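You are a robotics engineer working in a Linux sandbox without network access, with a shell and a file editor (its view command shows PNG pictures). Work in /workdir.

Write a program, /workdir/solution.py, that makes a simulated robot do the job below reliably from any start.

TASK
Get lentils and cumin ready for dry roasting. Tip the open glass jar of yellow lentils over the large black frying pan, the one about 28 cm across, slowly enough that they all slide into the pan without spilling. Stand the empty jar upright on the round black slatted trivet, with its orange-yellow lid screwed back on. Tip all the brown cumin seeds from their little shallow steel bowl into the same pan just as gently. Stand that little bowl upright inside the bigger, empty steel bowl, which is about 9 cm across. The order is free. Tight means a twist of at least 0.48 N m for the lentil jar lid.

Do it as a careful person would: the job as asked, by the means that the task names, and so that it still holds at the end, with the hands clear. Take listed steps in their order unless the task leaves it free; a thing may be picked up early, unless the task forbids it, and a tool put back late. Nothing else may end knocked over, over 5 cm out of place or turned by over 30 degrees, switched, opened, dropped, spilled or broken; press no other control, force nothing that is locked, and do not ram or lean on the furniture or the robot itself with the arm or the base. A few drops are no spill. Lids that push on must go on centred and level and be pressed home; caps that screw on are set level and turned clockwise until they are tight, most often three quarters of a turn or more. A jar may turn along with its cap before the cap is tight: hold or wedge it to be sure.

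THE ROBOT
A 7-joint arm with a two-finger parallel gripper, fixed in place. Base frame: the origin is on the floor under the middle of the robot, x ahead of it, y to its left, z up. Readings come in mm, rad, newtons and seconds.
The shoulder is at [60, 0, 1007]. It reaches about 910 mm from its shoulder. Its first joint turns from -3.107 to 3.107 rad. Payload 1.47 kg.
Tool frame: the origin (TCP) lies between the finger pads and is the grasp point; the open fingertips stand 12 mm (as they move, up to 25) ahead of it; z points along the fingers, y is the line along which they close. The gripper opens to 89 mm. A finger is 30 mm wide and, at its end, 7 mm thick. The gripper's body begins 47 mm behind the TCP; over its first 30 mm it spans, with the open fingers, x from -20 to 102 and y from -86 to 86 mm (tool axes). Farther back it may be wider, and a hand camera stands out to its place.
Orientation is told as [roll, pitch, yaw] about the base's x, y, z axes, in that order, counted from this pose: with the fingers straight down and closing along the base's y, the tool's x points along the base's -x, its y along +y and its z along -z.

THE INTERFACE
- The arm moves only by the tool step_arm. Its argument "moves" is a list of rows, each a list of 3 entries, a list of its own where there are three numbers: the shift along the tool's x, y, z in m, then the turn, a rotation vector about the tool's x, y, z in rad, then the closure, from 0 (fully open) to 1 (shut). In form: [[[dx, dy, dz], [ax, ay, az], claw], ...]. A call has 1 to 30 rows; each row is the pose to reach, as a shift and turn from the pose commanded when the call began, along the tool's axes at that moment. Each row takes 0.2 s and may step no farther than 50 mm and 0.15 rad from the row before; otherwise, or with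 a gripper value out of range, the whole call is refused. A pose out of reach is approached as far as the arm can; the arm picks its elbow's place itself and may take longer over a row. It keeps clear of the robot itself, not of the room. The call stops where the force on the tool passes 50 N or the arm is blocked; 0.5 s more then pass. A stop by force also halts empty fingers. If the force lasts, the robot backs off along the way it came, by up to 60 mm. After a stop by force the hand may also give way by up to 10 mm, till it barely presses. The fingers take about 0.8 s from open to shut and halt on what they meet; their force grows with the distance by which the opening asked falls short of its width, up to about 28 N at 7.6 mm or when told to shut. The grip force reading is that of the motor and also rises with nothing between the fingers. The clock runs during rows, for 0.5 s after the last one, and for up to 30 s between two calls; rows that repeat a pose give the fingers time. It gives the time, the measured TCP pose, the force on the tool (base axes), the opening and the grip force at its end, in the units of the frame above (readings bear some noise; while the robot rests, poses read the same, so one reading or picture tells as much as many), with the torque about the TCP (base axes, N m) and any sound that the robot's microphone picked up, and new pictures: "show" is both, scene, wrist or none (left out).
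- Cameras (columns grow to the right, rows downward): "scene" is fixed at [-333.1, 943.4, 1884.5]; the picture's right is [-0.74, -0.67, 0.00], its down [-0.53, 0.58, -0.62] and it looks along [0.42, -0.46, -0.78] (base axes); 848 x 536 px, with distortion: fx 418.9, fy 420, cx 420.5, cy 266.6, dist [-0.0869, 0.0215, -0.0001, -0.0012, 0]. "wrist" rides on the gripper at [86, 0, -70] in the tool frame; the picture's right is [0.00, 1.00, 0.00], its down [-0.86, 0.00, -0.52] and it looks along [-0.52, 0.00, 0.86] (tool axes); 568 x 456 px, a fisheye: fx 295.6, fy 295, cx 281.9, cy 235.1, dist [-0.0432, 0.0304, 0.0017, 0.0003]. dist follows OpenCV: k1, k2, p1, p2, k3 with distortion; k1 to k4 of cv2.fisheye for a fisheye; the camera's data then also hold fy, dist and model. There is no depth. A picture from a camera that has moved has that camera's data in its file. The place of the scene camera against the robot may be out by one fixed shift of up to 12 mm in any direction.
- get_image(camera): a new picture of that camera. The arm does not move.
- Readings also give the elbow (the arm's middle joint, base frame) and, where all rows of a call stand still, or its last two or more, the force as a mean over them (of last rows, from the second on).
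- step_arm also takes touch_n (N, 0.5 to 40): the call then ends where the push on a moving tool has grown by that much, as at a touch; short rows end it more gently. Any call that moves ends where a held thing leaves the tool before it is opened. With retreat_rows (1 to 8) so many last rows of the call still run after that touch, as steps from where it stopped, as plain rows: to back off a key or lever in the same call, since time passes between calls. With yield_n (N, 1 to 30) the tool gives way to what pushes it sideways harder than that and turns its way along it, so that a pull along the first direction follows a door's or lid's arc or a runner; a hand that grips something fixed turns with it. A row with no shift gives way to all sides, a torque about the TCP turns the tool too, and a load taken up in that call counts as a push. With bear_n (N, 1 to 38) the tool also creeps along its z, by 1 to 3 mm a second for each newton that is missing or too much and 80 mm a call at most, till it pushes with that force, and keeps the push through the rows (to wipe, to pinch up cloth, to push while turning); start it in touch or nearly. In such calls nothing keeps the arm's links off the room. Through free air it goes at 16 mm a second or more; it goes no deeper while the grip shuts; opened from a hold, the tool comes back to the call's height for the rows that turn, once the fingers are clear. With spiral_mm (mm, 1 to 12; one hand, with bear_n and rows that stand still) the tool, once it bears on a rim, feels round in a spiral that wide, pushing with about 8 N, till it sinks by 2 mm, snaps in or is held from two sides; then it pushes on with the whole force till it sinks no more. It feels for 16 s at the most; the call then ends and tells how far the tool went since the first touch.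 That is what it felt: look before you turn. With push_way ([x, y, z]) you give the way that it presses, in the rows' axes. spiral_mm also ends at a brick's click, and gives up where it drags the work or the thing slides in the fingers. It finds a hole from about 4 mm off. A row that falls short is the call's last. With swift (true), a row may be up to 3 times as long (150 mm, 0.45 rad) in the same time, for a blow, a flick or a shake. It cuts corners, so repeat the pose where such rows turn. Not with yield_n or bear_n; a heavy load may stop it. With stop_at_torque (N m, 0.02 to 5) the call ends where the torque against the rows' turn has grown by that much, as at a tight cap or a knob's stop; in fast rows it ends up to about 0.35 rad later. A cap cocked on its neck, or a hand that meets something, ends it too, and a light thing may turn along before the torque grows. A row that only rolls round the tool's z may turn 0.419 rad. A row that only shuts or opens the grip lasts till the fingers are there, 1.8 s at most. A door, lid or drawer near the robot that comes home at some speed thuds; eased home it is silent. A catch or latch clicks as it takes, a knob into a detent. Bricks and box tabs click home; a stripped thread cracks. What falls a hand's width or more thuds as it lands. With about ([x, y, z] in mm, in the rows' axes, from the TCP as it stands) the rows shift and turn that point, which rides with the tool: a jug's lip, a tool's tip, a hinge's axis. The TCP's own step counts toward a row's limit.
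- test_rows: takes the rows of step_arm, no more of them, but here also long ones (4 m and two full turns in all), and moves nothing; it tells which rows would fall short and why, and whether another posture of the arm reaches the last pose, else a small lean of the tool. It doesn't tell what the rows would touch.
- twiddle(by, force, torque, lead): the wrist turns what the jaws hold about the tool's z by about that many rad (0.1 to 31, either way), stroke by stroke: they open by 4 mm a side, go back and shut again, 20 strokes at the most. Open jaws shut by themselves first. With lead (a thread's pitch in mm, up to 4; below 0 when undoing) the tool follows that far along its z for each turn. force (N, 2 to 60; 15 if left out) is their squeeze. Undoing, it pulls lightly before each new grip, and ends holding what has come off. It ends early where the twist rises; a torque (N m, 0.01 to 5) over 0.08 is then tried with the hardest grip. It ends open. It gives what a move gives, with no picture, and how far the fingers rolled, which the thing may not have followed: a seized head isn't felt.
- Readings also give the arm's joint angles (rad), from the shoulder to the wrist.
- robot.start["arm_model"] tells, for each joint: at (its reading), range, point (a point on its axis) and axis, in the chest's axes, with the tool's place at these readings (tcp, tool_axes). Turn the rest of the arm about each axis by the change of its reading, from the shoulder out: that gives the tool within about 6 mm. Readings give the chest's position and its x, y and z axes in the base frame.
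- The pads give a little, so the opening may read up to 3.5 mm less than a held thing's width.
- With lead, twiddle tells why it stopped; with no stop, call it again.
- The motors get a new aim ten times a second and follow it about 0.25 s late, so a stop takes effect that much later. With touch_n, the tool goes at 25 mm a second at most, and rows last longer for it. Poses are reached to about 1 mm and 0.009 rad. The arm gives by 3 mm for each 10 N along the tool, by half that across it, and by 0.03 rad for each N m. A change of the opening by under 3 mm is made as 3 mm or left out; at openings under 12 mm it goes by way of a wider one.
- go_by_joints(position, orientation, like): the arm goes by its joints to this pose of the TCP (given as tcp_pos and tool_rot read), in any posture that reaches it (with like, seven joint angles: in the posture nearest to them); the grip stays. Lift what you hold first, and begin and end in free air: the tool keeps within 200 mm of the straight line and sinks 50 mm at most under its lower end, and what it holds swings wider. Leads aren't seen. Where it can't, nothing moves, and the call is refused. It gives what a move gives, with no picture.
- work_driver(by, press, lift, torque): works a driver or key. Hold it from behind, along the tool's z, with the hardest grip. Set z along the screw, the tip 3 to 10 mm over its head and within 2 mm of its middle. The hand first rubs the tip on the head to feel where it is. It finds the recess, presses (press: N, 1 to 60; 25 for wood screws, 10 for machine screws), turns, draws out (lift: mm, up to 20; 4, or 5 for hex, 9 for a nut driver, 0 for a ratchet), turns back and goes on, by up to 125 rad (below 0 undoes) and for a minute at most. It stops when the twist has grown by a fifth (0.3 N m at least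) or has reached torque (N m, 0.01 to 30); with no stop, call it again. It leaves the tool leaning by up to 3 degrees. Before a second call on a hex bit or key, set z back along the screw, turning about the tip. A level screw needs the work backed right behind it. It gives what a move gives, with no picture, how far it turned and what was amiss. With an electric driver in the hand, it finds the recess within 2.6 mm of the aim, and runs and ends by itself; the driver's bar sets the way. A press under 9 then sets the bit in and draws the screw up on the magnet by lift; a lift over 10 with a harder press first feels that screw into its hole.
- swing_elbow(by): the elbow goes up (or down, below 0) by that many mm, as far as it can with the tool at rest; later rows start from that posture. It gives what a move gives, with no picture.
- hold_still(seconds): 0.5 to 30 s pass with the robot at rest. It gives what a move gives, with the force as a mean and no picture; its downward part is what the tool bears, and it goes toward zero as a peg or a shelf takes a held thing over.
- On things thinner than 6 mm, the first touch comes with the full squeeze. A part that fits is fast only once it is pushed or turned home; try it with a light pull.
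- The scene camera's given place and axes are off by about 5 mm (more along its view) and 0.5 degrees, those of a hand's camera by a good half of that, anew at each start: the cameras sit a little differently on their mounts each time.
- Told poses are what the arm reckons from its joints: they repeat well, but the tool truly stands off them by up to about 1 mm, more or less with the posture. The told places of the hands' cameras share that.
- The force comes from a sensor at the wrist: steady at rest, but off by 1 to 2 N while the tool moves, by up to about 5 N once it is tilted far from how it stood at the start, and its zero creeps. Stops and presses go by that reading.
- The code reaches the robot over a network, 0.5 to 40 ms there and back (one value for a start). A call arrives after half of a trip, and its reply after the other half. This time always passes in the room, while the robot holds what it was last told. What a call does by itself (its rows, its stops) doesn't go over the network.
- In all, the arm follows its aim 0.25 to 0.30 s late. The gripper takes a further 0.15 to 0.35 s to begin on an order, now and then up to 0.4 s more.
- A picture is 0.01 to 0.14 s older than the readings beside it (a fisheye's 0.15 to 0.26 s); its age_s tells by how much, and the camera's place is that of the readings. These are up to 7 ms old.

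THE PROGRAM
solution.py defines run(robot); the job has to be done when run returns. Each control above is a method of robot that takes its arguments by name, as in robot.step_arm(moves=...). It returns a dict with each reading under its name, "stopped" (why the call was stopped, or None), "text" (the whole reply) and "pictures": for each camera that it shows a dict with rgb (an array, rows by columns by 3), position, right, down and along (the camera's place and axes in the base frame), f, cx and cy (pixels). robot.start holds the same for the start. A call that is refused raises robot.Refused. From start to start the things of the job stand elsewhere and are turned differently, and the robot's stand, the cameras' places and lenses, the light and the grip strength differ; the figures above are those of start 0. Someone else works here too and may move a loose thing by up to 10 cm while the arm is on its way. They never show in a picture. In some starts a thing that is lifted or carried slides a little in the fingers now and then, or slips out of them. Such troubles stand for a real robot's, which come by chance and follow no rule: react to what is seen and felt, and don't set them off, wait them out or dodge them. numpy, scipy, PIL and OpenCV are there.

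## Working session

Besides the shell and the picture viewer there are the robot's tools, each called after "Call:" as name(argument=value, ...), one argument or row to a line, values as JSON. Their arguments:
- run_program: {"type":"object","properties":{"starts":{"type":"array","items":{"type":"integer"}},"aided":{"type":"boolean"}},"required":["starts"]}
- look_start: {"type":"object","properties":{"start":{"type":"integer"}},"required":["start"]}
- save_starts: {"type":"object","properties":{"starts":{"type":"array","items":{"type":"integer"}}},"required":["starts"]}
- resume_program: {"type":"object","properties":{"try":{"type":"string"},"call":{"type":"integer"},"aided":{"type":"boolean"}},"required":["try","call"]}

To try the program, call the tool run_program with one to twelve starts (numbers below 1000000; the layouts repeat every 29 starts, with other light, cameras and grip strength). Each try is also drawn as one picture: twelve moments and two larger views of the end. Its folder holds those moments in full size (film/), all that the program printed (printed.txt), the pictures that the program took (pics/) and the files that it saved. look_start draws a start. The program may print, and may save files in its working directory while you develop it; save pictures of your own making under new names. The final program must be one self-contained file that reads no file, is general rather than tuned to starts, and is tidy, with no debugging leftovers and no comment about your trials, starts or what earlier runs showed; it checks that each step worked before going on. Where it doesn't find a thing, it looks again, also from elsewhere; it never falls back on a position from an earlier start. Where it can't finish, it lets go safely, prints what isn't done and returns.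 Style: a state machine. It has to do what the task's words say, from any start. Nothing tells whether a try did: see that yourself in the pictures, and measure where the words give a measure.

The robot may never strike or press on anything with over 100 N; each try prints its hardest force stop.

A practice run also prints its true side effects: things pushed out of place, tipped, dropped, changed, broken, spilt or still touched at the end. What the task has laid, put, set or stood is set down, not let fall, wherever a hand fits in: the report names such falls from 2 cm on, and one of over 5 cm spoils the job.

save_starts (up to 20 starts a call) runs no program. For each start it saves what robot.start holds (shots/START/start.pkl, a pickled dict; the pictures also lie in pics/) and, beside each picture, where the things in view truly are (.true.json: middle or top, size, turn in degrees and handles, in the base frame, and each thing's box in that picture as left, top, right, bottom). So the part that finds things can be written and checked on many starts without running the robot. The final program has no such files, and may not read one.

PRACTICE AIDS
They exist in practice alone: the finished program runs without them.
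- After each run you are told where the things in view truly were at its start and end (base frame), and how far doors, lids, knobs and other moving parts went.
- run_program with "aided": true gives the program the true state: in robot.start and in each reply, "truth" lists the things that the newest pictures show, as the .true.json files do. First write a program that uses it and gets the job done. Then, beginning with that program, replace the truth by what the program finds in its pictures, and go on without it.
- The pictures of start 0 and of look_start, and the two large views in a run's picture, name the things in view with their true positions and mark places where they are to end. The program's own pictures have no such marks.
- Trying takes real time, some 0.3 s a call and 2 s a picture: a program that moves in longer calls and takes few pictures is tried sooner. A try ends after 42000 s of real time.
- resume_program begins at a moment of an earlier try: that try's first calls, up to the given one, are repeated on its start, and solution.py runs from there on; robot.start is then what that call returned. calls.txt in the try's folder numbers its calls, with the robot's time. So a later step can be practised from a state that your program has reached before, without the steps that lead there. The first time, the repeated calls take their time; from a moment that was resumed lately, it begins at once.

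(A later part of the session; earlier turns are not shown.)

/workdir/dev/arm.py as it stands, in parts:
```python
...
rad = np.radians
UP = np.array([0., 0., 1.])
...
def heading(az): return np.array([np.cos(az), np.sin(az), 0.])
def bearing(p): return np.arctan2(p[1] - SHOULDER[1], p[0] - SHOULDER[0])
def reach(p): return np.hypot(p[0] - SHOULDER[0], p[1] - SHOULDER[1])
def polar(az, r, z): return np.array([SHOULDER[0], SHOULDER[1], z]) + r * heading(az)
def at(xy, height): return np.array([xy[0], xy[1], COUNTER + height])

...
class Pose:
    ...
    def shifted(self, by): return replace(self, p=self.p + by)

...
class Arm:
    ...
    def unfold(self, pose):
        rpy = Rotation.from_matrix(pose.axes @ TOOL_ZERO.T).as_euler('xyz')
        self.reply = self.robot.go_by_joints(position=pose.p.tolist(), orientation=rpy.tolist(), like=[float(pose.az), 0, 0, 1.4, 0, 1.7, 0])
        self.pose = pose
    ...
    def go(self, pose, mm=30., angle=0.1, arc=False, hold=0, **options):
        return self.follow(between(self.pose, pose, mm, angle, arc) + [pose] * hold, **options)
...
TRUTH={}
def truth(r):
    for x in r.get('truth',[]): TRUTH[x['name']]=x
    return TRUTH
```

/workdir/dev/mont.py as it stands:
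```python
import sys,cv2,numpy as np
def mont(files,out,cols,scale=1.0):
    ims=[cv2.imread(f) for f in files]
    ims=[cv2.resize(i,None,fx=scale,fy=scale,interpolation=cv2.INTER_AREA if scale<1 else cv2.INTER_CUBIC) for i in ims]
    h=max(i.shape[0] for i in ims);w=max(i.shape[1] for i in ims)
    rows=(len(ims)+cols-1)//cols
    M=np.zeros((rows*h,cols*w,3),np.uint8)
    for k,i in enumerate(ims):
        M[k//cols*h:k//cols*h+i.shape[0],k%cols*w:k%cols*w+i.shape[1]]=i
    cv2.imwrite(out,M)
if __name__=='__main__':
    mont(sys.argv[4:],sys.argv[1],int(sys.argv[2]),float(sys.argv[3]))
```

View /workdir/runs/019_start19/film.png

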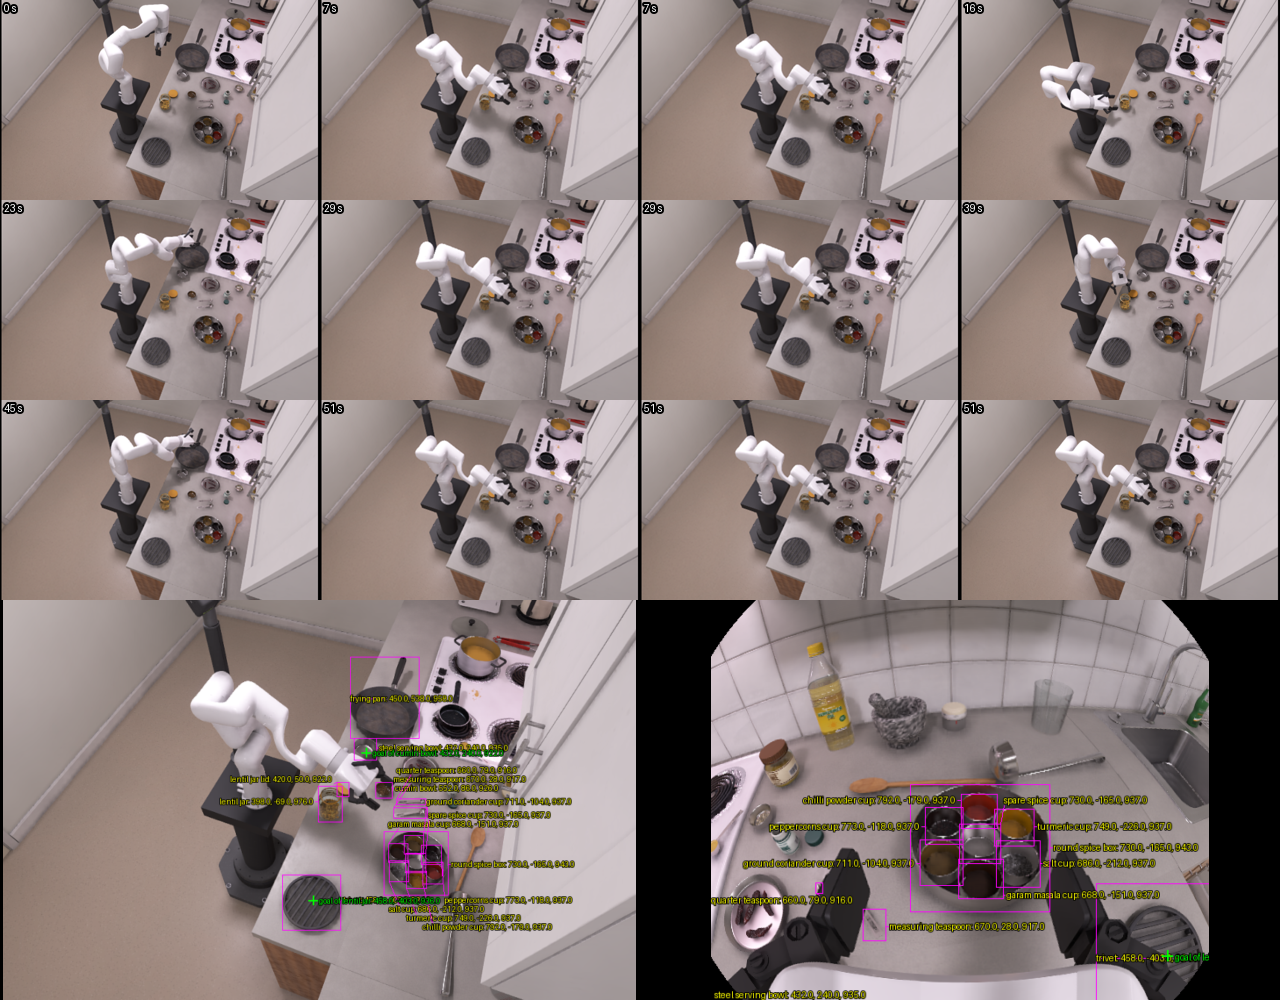

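```bash
cd /workdir; cat > dev/e16.py <<'EOF'
def run(robot):
    TRUTH.clear()
    a=Arm(robot); T=truth(a.reply); L=[]
    def snap(tag,pose,show='wrist',arc=True):
        a.go(pose,mm=45,angle=0.13,arc=arc,hold=2,show=show); truth(a.reply)
        for cam,p in a.reply['pictures'].items():
            p=dict(p); p['png']=cv2.imencode('.png',p.pop('rgb'))[1]
            L.append(dict(tag=tag,cam=cam,pic=p,tcp=a.position,axes=a.axes,gap=a.gap,truth={k:dict(v) for k,v in T.items()},seen=[x['name'] for x in a.reply['truth']],t=a.reply['time_s']))
    def over(c,h):
        az=bearing(c); return Pose(at(c,h-104)-38*heading(az),az,rad(31))
    def where(n):
        c=np.array(T[n]['centre'])
        return c-88*heading(rad(T[n]['yaw'])) if n=='frying pan' else c
    first={k:v['centre'] for k,v in T.items()}
    az=np.clip(bearing(a.position),rad(-35),rad(100))
    a.unfold(Pose(polar(az,400,1220),az))
    for az in (100,55,10,-35):
        snap('survey',over(polar(rad(az),430,0),400),show='both' if az==-35 else 'wrist')
    snap('trivet',over(where('trivet'),300))
    snap('lentil jar',over(where('lentil jar'),270))
    c=where('lentil jar'); az=bearing(c)
    if reach(c)>440:
        snap('jar pre',Pose(at(c,76+85)-30*heading(az),az,rad(72)))
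        a.go(a.pose.shifted(UP*30))
    snap('lentil jar lid',over(where('lentil jar lid'),270))
    c=where('lentil jar lid'); az=bearing(c)
    for roll,h in ((-120,160),(0,160),(120,160)):
        snap('lid cal',Pose(at(c,h),az,0,rad(roll)))
    snap('cumin bowl',over(where('cumin bowl'),270))
    snap('steel serving bowl',over(where('steel serving bowl'),270))
    snap('frying pan',over(where('frying pan'),350))
    for k,v in first.items():
        if np.linalg.norm(np.array(T[k]['centre'])-v)>3: print('MOVED',k,v,T[k]['centre'])
    pickle.dump(L,open('looks.pkl','wb'))
EOF
cat dev/arm.py dev/e16.py > solution.py
```

```text
(no output)
```

Call:
run_program(
  starts=[1,2],
  aided=true,
)

```text
start 1: the program ran to its end; ended at 46 s after 14 calls; force stops 0; side effects: none; picture: runs/020_start1/film.png
truly, at the start (base frame, mm): lentil jar middle [405.0, -38.0, 976.0], turned -168.0 degrees; frying pan middle [500.0, 588.0, 958.0], turned 90.0 degrees; trivet middle [507.0, -329.0, 924.0], turned 40.0 degrees; cumin bowl middle [512.0, -30.0, 926.0], turned -145.0 degrees; steel serving bowl middle [457.0, 210.0, 935.0], turned 105.0 degrees; lentil jar lid middle [470.0, 100.0, 922.0], turned -90.0 degrees
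truly, at the end (base frame, mm): lentil jar middle [405.0, -38.0, 976.0], turned -168.0 degrees; frying pan middle [500.0, 588.0, 958.0], turned 90.0 degrees; trivet middle [507.0, -329.0, 924.0], turned 40.0 degrees; cumin bowl middle [512.0, -30.0, 926.0], turned -145.0 degrees; steel serving bowl middle [457.0, 210.0, 935.0], turned 105.0 degrees; dried chilli middle [716.0, 322.0, 922.0], turned -10.0 degrees; dried chilli middle [676.0, 268.0, 922.0], turned -76.0 degrees; front right knob middle [681.0, 677.0, 932.0], turned to 0.0 degrees (shut 0.0, open 180.0); chilli plate middle [710.0, 285.0, 923.0], turned -90.0 degrees; dried chilli middle [719.0, 294.0, 923.0], turned 166.0 degrees; small frying pan middle [772.0, 643.0, 957.0], turned 95.0 degrees; front right coil middle [793.0, 565.0, 928.0], turned to -0.0 degrees (shut 0.0, open 100.0); dried chilli middle [728.0, 259.0, 922.0], turned 28.0 degrees; back right knob middle [681.0, 742.0, 932.0], turned to 0.0 degrees (shut 0.0, open 180.0); small drip bowl middle [795.0, 565.0, 908.0], turned -90.0 degrees; lentil jar lid middle [470.0, 100.0, 922.0], turned -90.0 degrees
truly, parts that move: top right drawer unit pan drawer slides from 0 (shut) to 475 (open) mm: 0 at the start, 0 to 0 on the way, 0 at the end; front right knob turns from 0 (shut) to 180 (open) degrees: 0 at the start, 0 to 0 on the way, 0 at the end; front right coil turns from 0 (shut) to 100 (open) degrees: -0 at the start, -0 to -0 on the way, -0 at the end; back right knob turns from 0 (shut) to 180 (open) degrees: 0 at the start, 0 to 0 on the way, 0 at the end

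start 2: the program ran to its end; ended at 52 s after 16 calls; force stops 0; side effects: none; picture: runs/020_start2/film.png
truly, at the start (base frame, mm): lentil jar middle [567.0, 352.0, 976.0], turned -28.0 degrees; frying pan middle [8.0, 769.0, 958.0], turned 135.0 degrees; trivet middle [704.0, 108.0, 924.0], turned 105.0 degrees; cumin bowl middle [412.0, 480.0, 926.0], turned -37.0 degrees; steel serving bowl middle [232.0, 474.0, 935.0], turned 163.0 degrees
truly, at the end (base frame, mm): lentil jar middle [567.0, 352.0, 976.0], turned -28.0 degrees; frying pan middle [8.0, 769.0, 958.0], turned 135.0 degrees; trivet middle [704.0, 108.0, 924.0], turned 105.0 degrees; cumin bowl middle [412.0, 480.0, 926.0], turned -37.0 degrees; steel serving bowl middle [232.0, 474.0, 935.0], turned 163.0 degrees; dried chilli middle [349.0, 734.0, 922.0], turned 35.0 degrees; front right knob middle [73.0, 960.0, 932.0], turned to 0.0 degrees (shut 0.0, open 180.0); dried chilli middle [359.0, 667.0, 922.0], turned -31.0 degrees; chilli plate middle [371.0, 704.0, 923.0], turned -45.0 degrees; dried chilli middle [370.0, 716.0, 923.0], turned -149.0 degrees; small frying pan middle [161.0, 1001.0, 957.0], turned 141.0 degrees; front right coil middle [231.0, 960.0, 928.0], turned to -0.0 degrees (shut 0.0, open 100.0); dried chilli middle [402.0, 698.0, 922.0], turned 73.0 degrees; back right knob middle [27.0, 1006.0, 932.0], turned to 0.0 degrees (shut 0.0, open 180.0); small drip bowl middle [233.0, 962.0, 908.0], turned -45.0 degrees; lentil jar lid middle [332.0, 403.0, 922.0], turned -45.0 degrees
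truly, parts that move: front right knob turns from 0 (shut) to 180 (open) degrees: 0 at the start, 0 to 0 on the way, 0 at the end; front right coil turns from 0 (shut) to 100 (open) degrees: -0 at the start, -0 to -0 on the way, -0 at the end; back right knob turns from 0 (shut) to 180 (open) degrees: 0 at the start, 0 to 0 on the way, 0 at the end
```

```bash
cd /workdir; ls runs/020_start2; python3 dev/mont.py view/m.png 4 0.75 $(ls runs/020_start2/pics/*wrist.png | tail -n +2)
```

```text
calls.txt
film
film.png
looks.pkl
pics
printed.txt
solution.py
```

View /workdir/view/m.png

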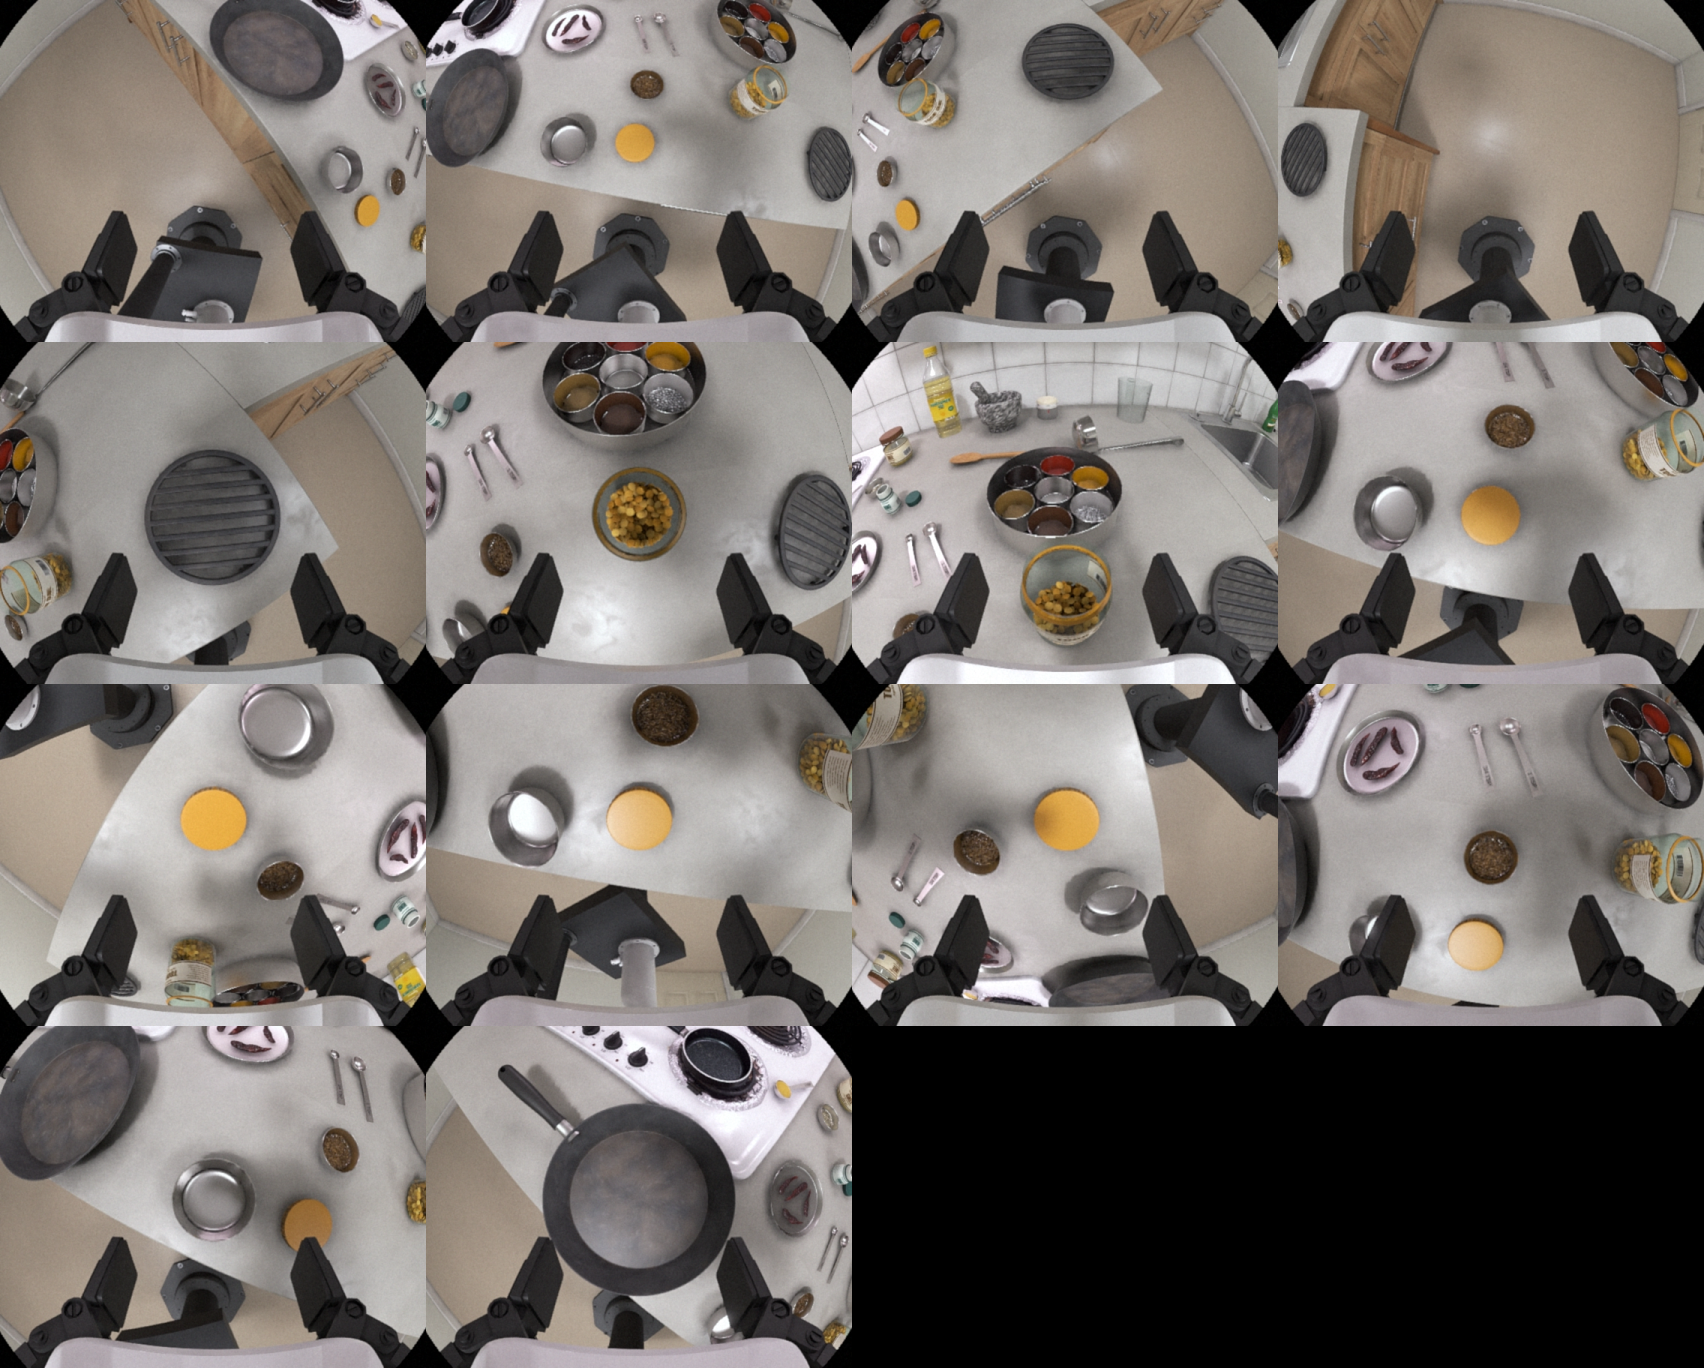

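```bash
cd /workdir; sed -i 's/for az in (100,55,10,-35):/for az in (95,55,15,-25):/; s/polar(rad(az),430,0),400),show=.both. if az==-35/polar(rad(az),500,0),420),show="both" if az==-25/' dev/e16.py; sed -i "s/^    for k,v in first.items():/    a.go(Pose(polar(a.pose.az+.5,330,1250),a.pose.az+.5),arc=True)\n&/" dev/e16.py; cat dev/arm.py dev/e16.py > solution.py; grep -n survey dev/e16.py
```

```text
18:        snap('survey',over(polar(rad(az),500,0),420),show="both" if az==-25 else 'wrist')
```

Call:
run_program(
  starts=[116,117,118,119,120,121,122,123,124,125,126,127],
  aided=true,
)

```text
start 116: the program ran to its end; ended at 52 s after 17 calls; force stops 0; side effects: none; picture: runs/021_start116/film.png
truly, at the start (base frame, mm): lentil jar middle [518.0, 304.0, 976.0], turned 55.0 degrees; frying pan middle [8.0, 699.0, 958.0], turned 135.0 degrees; trivet middle [660.0, 101.0, 924.0], turned 138.0 degrees; cumin bowl middle [337.0, 468.0, 926.0], turned -135.0 degrees; steel serving bowl middle [191.0, 390.0, 935.0], turned 42.0 degrees; lentil jar lid middle [332.0, 332.0, 922.0], turned -45.0 degrees
truly, at the end (base frame, mm): lentil jar middle [518.0, 304.0, 976.0], turned 55.0 degrees; frying pan middle [8.0, 699.0, 958.0], turned 135.0 degrees; trivet middle [660.0, 101.0, 924.0], turned 138.0 degrees; cumin bowl middle [337.0, 468.0, 926.0], turned -135.0 degrees; steel serving bowl middle [191.0, 390.0, 935.0], turned 42.0 degrees
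truly, parts that move: front right knob turns from 0 (shut) to 180 (open) degrees: 0 at the start, 0 to 0 on the way, 0 at the end; front right coil turns from 0 (shut) to 100 (open) degrees: -0 at the start, -0 to -0 on the way, -0 at the end; back right knob turns from 0 (shut) to 180 (open) degrees: 0 at the start, 0 to 0 on the way, 0 at the end
   >> ["out of reach, approached as far as the arm can: row 13 (row 13: the arm would meet the robot's body; short by 21.0 mm and 0.052 rad)"]
   short 121.65926404830194

start 117: the program ran to its end; ended at 50 s after 15 calls; force stops 0; side effects: none; picture: runs/021_start117/film.png
truly, at the start (base frame, mm): lentil jar middle [405.0, -38.0, 976.0], turned -168.0 degrees; frying pan middle [500.0, 588.0, 958.0], turned 90.0 degrees; trivet middle [507.0, -329.0, 924.0], turned 40.0 degrees; cumin bowl middle [512.0, -30.0, 926.0], turned -145.0 degrees; steel serving bowl middle [457.0, 210.0, 935.0], turned 105.0 degrees
truly, at the end (base frame, mm): lentil jar middle [405.0, -38.0, 976.0], turned -168.0 degrees; frying pan middle [500.0, 588.0, 958.0], turned 90.0 degrees; trivet middle [507.0, -329.0, 924.0], turned 40.0 degrees; cumin bowl middle [512.0, -30.0, 926.0], turned -145.0 degrees; steel serving bowl middle [457.0, 210.0, 935.0], turned 105.0 degrees
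truly, parts that move: top right drawer unit pan drawer slides from 0 (shut) to 475 (open) mm: 0 at the start, 0 to 0 on the way, 0 at the end; front right knob turns from 0 (shut) to 180 (open) degrees: 0 at the start, 0 to 0 on the way, 0 at the end; front right coil turns from 0 (shut) to 100 (open) degrees: -0 at the start, -0 to -0 on the way, -0 at the end; back right knob turns from 0 (shut) to 180 (open) degrees: 0 at the start, 0 to 0 on the way, 0 at the end

start 118: the program ran to its end; ended at 57 s after 17 calls; force stops 0; side effects: none; picture: runs/021_start118/film.png
truly, at the start (base frame, mm): lentil jar middle [567.0, 352.0, 976.0], turned -28.0 degrees; frying pan middle [8.0, 769.0, 958.0], turned 135.0 degrees; trivet middle [704.0, 108.0, 924.0], turned 105.0 degrees; cumin bowl middle [412.0, 480.0, 926.0], turned -37.0 degrees; steel serving bowl middle [232.0, 474.0, 935.0], turned 163.0 degrees; lentil jar lid middle [332.0, 403.0, 922.0], turned -45.0 degrees
truly, at the end (base frame, mm): lentil jar middle [567.0, 352.0, 976.0], turned -28.0 degrees; frying pan middle [8.0, 769.0, 958.0], turned 135.0 degrees; trivet middle [704.0, 108.0, 924.0], turned 105.0 degrees; cumin bowl middle [412.0, 480.0, 926.0], turned -37.0 degrees; steel serving bowl middle [232.0, 474.0, 935.0], turned 163.0 degrees
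truly, parts that move: top right drawer unit pan drawer slides from 0 (shut) to 475 (open) mm: 0 at the start, 0 to 0 on the way, 0 at the end; front right knob turns from 0 (shut) to 180 (open) degrees: 0 at the start, 0 to 0 on the way, 0 at the end; front right coil turns from 0 (shut) to 100 (open) degrees: -0 at the start, -0 to -0 on the way, -0 at the end; back right knob turns from 0 (shut) to 180 (open) degrees: 0 at the start, 0 to 0 on the way, 0 at the end
   >> ["out of reach, approached as far as the arm can: row 17 (row 17: the arm would meet the robot's body; short by 21.0 mm and 0.035 rad)"]
   short 86.30822311119763

start 119: the program ran to its end; ended at 52 s after 17 calls; force stops 0; side effects: none; picture: runs/021_start119/film.png
truly, at the start (base frame, mm): lentil jar middle [377.0, 359.0, 976.0], turned -60.0 degrees; frying pan middle [-62.0, 698.0, 958.0], turned 135.0 degrees; trivet middle [597.0, 99.0, 924.0], turned -107.0 degrees; cumin bowl middle [228.0, 534.0, 926.0], turned 49.0 degrees; steel serving bowl middle [120.0, 419.0, 935.0], turned 73.0 degrees; lentil jar lid middle [261.0, 332.0, 922.0], turned -45.0 degrees; dried chilli middle [288.0, 597.0, 922.0], turned -31.0 degrees; chilli plate middle [300.0, 633.0, 923.0], turned -45.0 degrees
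truly, at the end (base frame, mm): lentil jar middle [377.0, 359.0, 976.0], turned -60.0 degrees; frying pan middle [-62.0, 698.0, 958.0], turned 135.0 degrees; trivet middle [597.0, 99.0, 924.0], turned -107.0 degrees; cumin bowl middle [228.0, 534.0, 926.0], turned 49.0 degrees; steel serving bowl middle [120.0, 419.0, 935.0], turned 73.0 degrees
truly, parts that move: front right knob turns from 0 (shut) to 180 (open) degrees: 0 at the start, 0 to 0 on the way, 0 at the end; front right coil turns from 0 (shut) to 100 (open) degrees: -0 at the start, -0 to -0 on the way, -0 at the end; back right knob turns from 0 (shut) to 180 (open) degrees: 0 at the start, 0 to 0 on the way, 0 at the end
   >> ["out of reach, approached as far as the arm can: row 11 (row 11: the arm would meet the robot's body; short by 11.0 mm and 0.017 rad)"]
   short 166.7848937454686
MOVED dried chilli [288.0, 597.0, 922.0] [331.0, 627.0, 922.0]

start 120: the program ran to its end; ended at 51 s after 15 calls; force stops 0; side effects: none; picture: runs/021_start120/film.png
truly, at the start (base frame, mm): lentil jar middle [412.0, 263.0, 976.0], turned -49.0 degrees; frying pan middle [-27.0, 734.0, 958.0], turned 135.0 degrees; trivet middle [570.0, 164.0, 924.0], turned -125.0 degrees; cumin bowl middle [350.0, 453.0, 926.0], turned -154.0 degrees; steel serving bowl middle [175.0, 437.0, 935.0], turned 74.0 degrees; lentil jar lid middle [297.0, 368.0, 922.0], turned -45.0 degrees; dried chilli middle [324.0, 632.0, 922.0], turned -31.0 degrees; quarter teaspoon middle [446.0, 558.0, 916.0], turned -113.0 degrees; chilli plate middle [336.0, 668.0, 923.0], turned -45.0 degrees; dried chilli middle [367.0, 662.0, 922.0], turned 73.0 degrees; measuring teaspoon middle [489.0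, 529.0, 917.0], turned -107.0 degrees; dried chilli middle [314.0, 699.0, 922.0], turned 35.0 degrees; dried chilli middle [335.0, 681.0, 923.0], turned -149.0 degrees
truly, at the end (base frame, mm): lentil jar middle [412.0, 263.0, 976.0], turned -49.0 degrees; frying pan middle [-27.0, 734.0, 958.0], turned 135.0 degrees; trivet middle [570.0, 164.0, 924.0], turned -125.0 degrees; cumin bowl middle [350.0, 453.0, 926.0], turned -154.0 degrees; steel serving bowl middle [175.0, 437.0, 935.0], turned 74.0 degrees
truly, parts that move: front right knob turns from 0 (shut) to 180 (open) degrees: 0 at the start, 0 to 0 on the way, 0 at the end; front right coil turns from 0 (shut) to 100 (open) degrees: -0 at the start, -0 to -0 on the way, -0 at the end; back right knob turns from 0 (shut) to 180 (open) degrees: 0 at the start, 0 to 0 on the way, 0 at the end
   >> ["out of reach, approached as far as the arm can: row 14 (row 14: the arm would meet the robot's body; short by 22.0 mm and 0.035 rad)"]
   short 119.27916490974138
MOVED dried chilli [335.0, 681.0, 923.0] [367.0, 662.0, 922.0]

start 121: the program ran to its end; ended at 52 s after 17 calls; force stops 0; side effects: none; picture: runs/021_start121/film.png
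truly, at the start (base frame, mm): lentil jar middle [470.0, 391.0, 976.0], turned 64.0 degrees; frying pan middle [9.0, 769.0, 958.0], turned 135.0 degrees; trivet middle [677.0, 132.0, 924.0], turned -107.0 degrees; cumin bowl middle [395.0, 474.0, 926.0], turned 96.0 degrees; steel serving bowl middle [291.0, 567.0, 935.0], turned 127.0 degrees
truly, at the end (base frame, mm): lentil jar middle [470.0, 391.0, 976.0], turned 64.0 degrees; frying pan middle [9.0, 769.0, 958.0], turned 135.0 degrees; trivet middle [677.0, 132.0, 924.0], turned -107.0 degrees; cumin bowl middle [395.0, 474.0, 926.0], turned 96.0 degrees; steel serving bowl middle [291.0, 567.0, 935.0], turned 127.0 degrees
truly, parts that move: front right knob turns from 0 (shut) to 180 (open) degrees: 0 at the start, 0 to 0 on the way, 0 at the end; front right coil turns from 0 (shut) to 100 (open) degrees: -0 at the start, -0 to -0 on the way, -0 at the end; back right knob turns from 0 (shut) to 180 (open) degrees: 0 at the start, 0 to 0 on the way, 0 at the end
   >> ["out of reach, approached as far as the arm can: row 15 (row 15: the arm would meet the robot's body; short by 19.0 mm and 0.035 rad)"]
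   short 139.44101754947252

start 122: the program ran to its end; ended at 51 s after 15 calls; force stops 0; side effects: none; picture: runs/021_start122/film.png
truly, at the start (base frame, mm): lentil jar middle [402.0, 274.0, 976.0], turned 153.0 degrees; frying pan middle [9.0, 769.0, 958.0], turned 135.0 degrees; trivet middle [677.0, 83.0, 924.0], turned 172.0 degrees; cumin bowl middle [398.0, 525.0, 926.0], turned -81.0 degrees; steel serving bowl middle [210.0, 504.0, 935.0], turned 94.0 degrees; lentil jar lid middle [332.0, 403.0, 922.0], turned -45.0 degrees
truly, at the end (base frame, mm): lentil jar middle [402.0, 274.0, 976.0], turned 153.0 degrees; frying pan middle [9.0, 769.0, 958.0], turned 135.0 degrees; trivet middle [677.0, 83.0, 924.0], turned 172.0 degrees; cumin bowl middle [398.0, 525.0, 926.0], turned -81.0 degrees; steel serving bowl middle [210.0, 504.0, 935.0], turned 94.0 degrees
truly, parts that move: top right drawer unit pan drawer slides from 0 (shut) to 475 (open) mm: 0 at the start, 0 to 0 on the way, 0 at the end; front right knob turns from 0 (shut) to 180 (open) degrees: 0 at the start, 0 to 0 on the way, 0 at the end; front right coil turns from 0 (shut) to 100 (open) degrees: -0 at the start, -0 to -0 on the way, -0 at the end; back right knob turns from 0 (shut) to 180 (open) degrees: 0 at the start, 0 to 0 on the way, 0 at the end
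   >> ["out of reach, approached as far as the arm can: row 16 (row 16: the arm would meet the robot's body; short by 11.0 mm and 0.017 rad)"]
   short 99.7677363512288

start 123: the program ran to its end; ended at 51 s after 15 calls; force stops 0; side effects: none; picture: runs/021_start123/film.png
truly, at the start (base frame, mm): lentil jar middle [423.0, -92.0, 976.0], turned 60.0 degrees; frying pan middle [500.0, 538.0, 958.0], turned 90.0 degrees; trivet middle [488.0, -381.0, 924.0], turned -138.0 degrees; cumin bowl middle [593.0, 90.0, 926.0], turned 97.0 degrees; steel serving bowl middle [495.0, 200.0, 935.0], turned -16.0 degrees; lentil jar lid middle [470.0, 50.0, 922.0], turned -90.0 degrees
truly, at the end (base frame, mm): lentil jar middle [423.0, -92.0, 976.0], turned 60.0 degrees; frying pan middle [500.0, 538.0, 958.0], turned 90.0 degrees; trivet middle [488.0, -381.0, 924.0], turned -138.0 degrees; cumin bowl middle [593.0, 90.0, 926.0], turned 97.0 degrees; steel serving bowl middle [495.0, 200.0, 935.0], turned -16.0 degrees
truly, parts that move: front right knob turns from 0 (shut) to 180 (open) degrees: 0 at the start, 0 to 0 on the way, 0 at the end; front right coil turns from 0 (shut) to 100 (open) degrees: -0 at the start, -0 to -0 on the way, -0 at the end; back right knob turns from 0 (shut) to 180 (open) degrees: 0 at the start, 0 to 0 on the way, 0 at the end

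start 124: the program ran to its end; ended at 50 s after 15 calls; force stops 0; side effects: none; picture: runs/021_start124/film.png
truly, at the start (base frame, mm): lentil jar middle [367.0, 288.0, 976.0], turned 76.0 degrees; frying pan middle [-27.0, 734.0, 958.0], turned 135.0 degrees; trivet middle [545.0, 162.0, 924.0], turned -102.0 degrees; cumin bowl middle [244.0, 553.0, 926.0], turned 123.0 degrees; steel serving bowl middle [186.0, 422.0, 935.0], turned 25.0 degrees; lentil jar lid middle [297.0, 368.0, 922.0], turned -45.0 degrees; dried chilli middle [324.0, 632.0, 922.0], turned -31.0 degrees; quarter teaspoon middle [446.0, 558.0, 916.0], turned -113.0 degrees
truly, at the end (base frame, mm): lentil jar middle [367.0, 288.0, 976.0], turned 76.0 degrees; frying pan middle [-27.0, 734.0, 958.0], turned 135.0 degrees; trivet middle [545.0, 162.0, 924.0], turned -102.0 degrees; cumin bowl middle [244.0, 553.0, 926.0], turned 123.0 degrees; steel serving bowl middle [186.0, 422.0, 935.0], turned 25.0 degrees
truly, parts that move: front right knob turns from 0 (shut) to 180 (open) degrees: 0 at the start, 0 to 0 on the way, 0 at the end; front right coil turns from 0 (shut) to 100 (open) degrees: -0 at the start, -0 to -0 on the way, -0 at the end; back right knob turns from 0 (shut) to 180 (open) degrees: 0 at the start, 0 to 0 on the way, 0 at the end
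   >> ["out of reach, approached as far as the arm can: row 14 (row 14: the arm would meet the robot's body; short by 22.0 mm and 0.035 rad)"]
   short 120.5340129771512
MOVED dried chilli [324.0, 632.0, 922.0] [367.0, 662.0, 922.0]

start 125: the program ran to its end; ended at 55 s after 17 calls; force stops 0; side effects: none; picture: runs/021_start125/film.png
truly, at the start (base frame, mm): lentil jar middle [484.0, 343.0, 976.0], turned -59.0 degrees; frying pan middle [8.0, 769.0, 958.0], turned 135.0 degrees; trivet middle [596.0, 190.0, 924.0], turned -174.0 degrees; cumin bowl middle [263.0, 615.0, 926.0], turned 145.0 degrees; steel serving bowl middle [191.0, 531.0, 935.0], turned 116.0 degrees; lentil jar lid middle [332.0, 403.0, 922.0], turned -45.0 degrees; garam masala cup middle [649.0, 436.0, 937.0], turned -45.0 degrees; measuring teaspoon middle [524.0, 565.0, 917.0], turned -107.0 degrees; quarter teaspoon middle [482.0, 594.0, 916.0], turned -113.0 degrees
truly, at the end (base frame, mm): lentil jar middle [484.0, 343.0, 976.0], turned -59.0 degrees; frying pan middle [8.0, 769.0, 958.0], turned 135.0 degrees; trivet middle [596.0, 190.0, 924.0], turned -174.0 degrees; cumin bowl middle [263.0, 615.0, 926.0], turned 145.0 degrees; steel serving bowl middle [191.0, 531.0, 935.0], turned 116.0 degrees
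truly, parts that move: front right knob turns from 0 (shut) to 180 (open) degrees: 0 at the start, 0 to 0 on the way, 0 at the end; front right coil turns from 0 (shut) to 100 (open) degrees: -0 at the start, -0 to -0 on the way, -0 at the end; back right knob turns from 0 (shut) to 180 (open) degrees: 0 at the start, 0 to 0 on the way, 0 at the end
   >> ["out of reach, approached as far as the arm can: row 17 (row 17: the arm would meet the robot's body; short by 21.0 mm and 0.035 rad)"]
   short 86.16485095062367

start 126: the program ran to its end; ended at 49 s after 15 calls; force stops 0; side effects: none; picture: runs/021_start126/film.png
truly, at the start (base frame, mm): lentil jar middle [346.0, 250.0, 976.0], turned -20.0 degrees; frying pan middle [-27.0, 734.0, 958.0], turned 135.0 degrees; trivet middle [641.0, 99.0, 924.0], turned -118.0 degrees; cumin bowl middle [431.0, 383.0, 926.0], turned -159.0 degrees; steel serving bowl middle [225.0, 549.0, 935.0], turned 129.0 degrees; lentil jar lid middle [297.0, 368.0, 922.0], turned -45.0 degrees
truly, at the end (base frame, mm): lentil jar middle [346.0, 250.0, 976.0], turned -20.0 degrees; frying pan middle [-27.0, 734.0, 958.0], turned 135.0 degrees; trivet middle [641.0, 99.0, 924.0], turned -118.0 degrees; cumin bowl middle [431.0, 383.0, 926.0], turned -159.0 degrees; steel serving bowl middle [225.0, 549.0, 935.0], turned 129.0 degrees
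truly, parts that move: front right knob turns from 0 (shut) to 180 (open) degrees: 0 at the start, 0 to 0 on the way, 0 at the end; front right coil turns from 0 (shut) to 100 (open) degrees: -0 at the start, -0 to -0 on the way, -0 at the end; back right knob turns from 0 (shut) to 180 (open) degrees: 0 at the start, 0 to 0 on the way, 0 at the end
   >> ["out of reach, approached as far as the arm can: row 13 (row 13: the arm would meet the robot's body; short by 22.0 mm and 0.035 rad)"]
   short 150.89348575042962

start 127: the program ran to its end; ended at 52 s after 15 calls; force stops 0; side effects: none; picture: runs/021_start127/film.png
truly, at the start (base frame, mm): lentil jar middle [482.0, -19.0, 976.0], turned -101.0 degrees; frying pan middle [450.0, 588.0, 958.0], turned 90.0 degrees; trivet middle [483.0, -272.0, 924.0], turned 45.0 degrees; cumin bowl middle [562.0, 163.0, 926.0], turned -87.0 degrees; steel serving bowl middle [422.0, 209.0, 935.0], turned 167.0 degrees
truly, at the end (base frame, mm): lentil jar middle [482.0, -19.0, 976.0], turned -101.0 degrees; frying pan middle [450.0, 588.0, 958.0], turned 90.0 degrees; trivet middle [483.0, -272.0, 924.0], turned 45.0 degrees; cumin bowl middle [562.0, 163.0, 926.0], turned -87.0 degrees; steel serving bowl middle [422.0, 209.0, 935.0], turned 167.0 degrees
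truly, parts that move: top right drawer unit pan drawer slides from 0 (shut) to 475 (open) mm: 0 at the start, 0 to 0 on the way, 0 at the end; front right knob turns from 0 (shut) to 180 (open) degrees: 0 at the start, 0 to 0 on the way, 0 at the end; front right coil turns from 0 (shut) to 100 (open) degrees: -0 at the start, -0 to -0 on the way, -0 at the end; back right knob turns from 0 (shut) to 180 (open) degrees: 0 at the start, 0 to 0 on the way, 0 at the end
```

```bash
cd /workdir; cat > dev/data.py <<'EOF'
import pickle,glob,cv2,numpy as np
def load(f):
    L=pickle.load(open(f,'rb'))
    for l in L: l['pic']['rgb']=cv2.imdecode(l['pic'].pop('png'),1)
    return L
SETS=sorted(glob.glob('/workdir/runs/02[012]_start*/looks.pkl'))
NAME={'jar':'lentil jar','lid':'lentil jar lid','cumin':'cumin bowl','steel':'steel serving bowl','trivet':'trivet','pan':'frying pan'}
def where(T,n):
    x=T[NAME[n]]; c=np.array(x['centre'][:2])
    if n=='pan': a=np.radians(x['yaw']); c=c-88*np.array([np.cos(a),np.sin(a)])
    return c
EOF
cat > dev/t1.py <<'EOF'
import sys; sys.path.insert(0,'dev')
from data import *
ims=[]
for f in SETS:
    L=load(f); row=[]
    for tag in ('lentil jar','jar pre','lentil jar lid','cumin bowl','steel serving bowl','trivet'):
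        l=[x for x in L if x['tag']==tag]
        if not l: row.append(np.zeros((150,150,3),np.uint8)); continue
        im=l[0]['pic']['rgb']; cy=335 if tag=='jar pre' else 235; h=100 if tag=='trivet' else 75
        row.append(cv2.resize(im[cy-h:cy+h,282-h:282+h,::-1],(150,150)))
    ims.append(np.vstack(row))
cv2.imwrite('view/m.png',np.hstack(ims[1:]))
print({k:v for k,v in L[0]['pic'].items() if k!='rgb'})
EOF
python3 dev/t1.py
```

```text
{'position': array([  11.8,  497.8, 1332.3]), 'right': array([0.9955, 0.0952, 0.0036]), 'down': array([ 0.0951, -0.9954,  0.0088]), 'along': array([ 0.0045, -0.0085, -1.    ]), 'f': 295.6, 'cx': 281.9, 'cy': 235.1, 'fy': 295.0, 'dist': array([-0.0432,  0.0304,  0.0017,  0.0003]), 'model': 'fisheye', 'age_s': 0.235}
```

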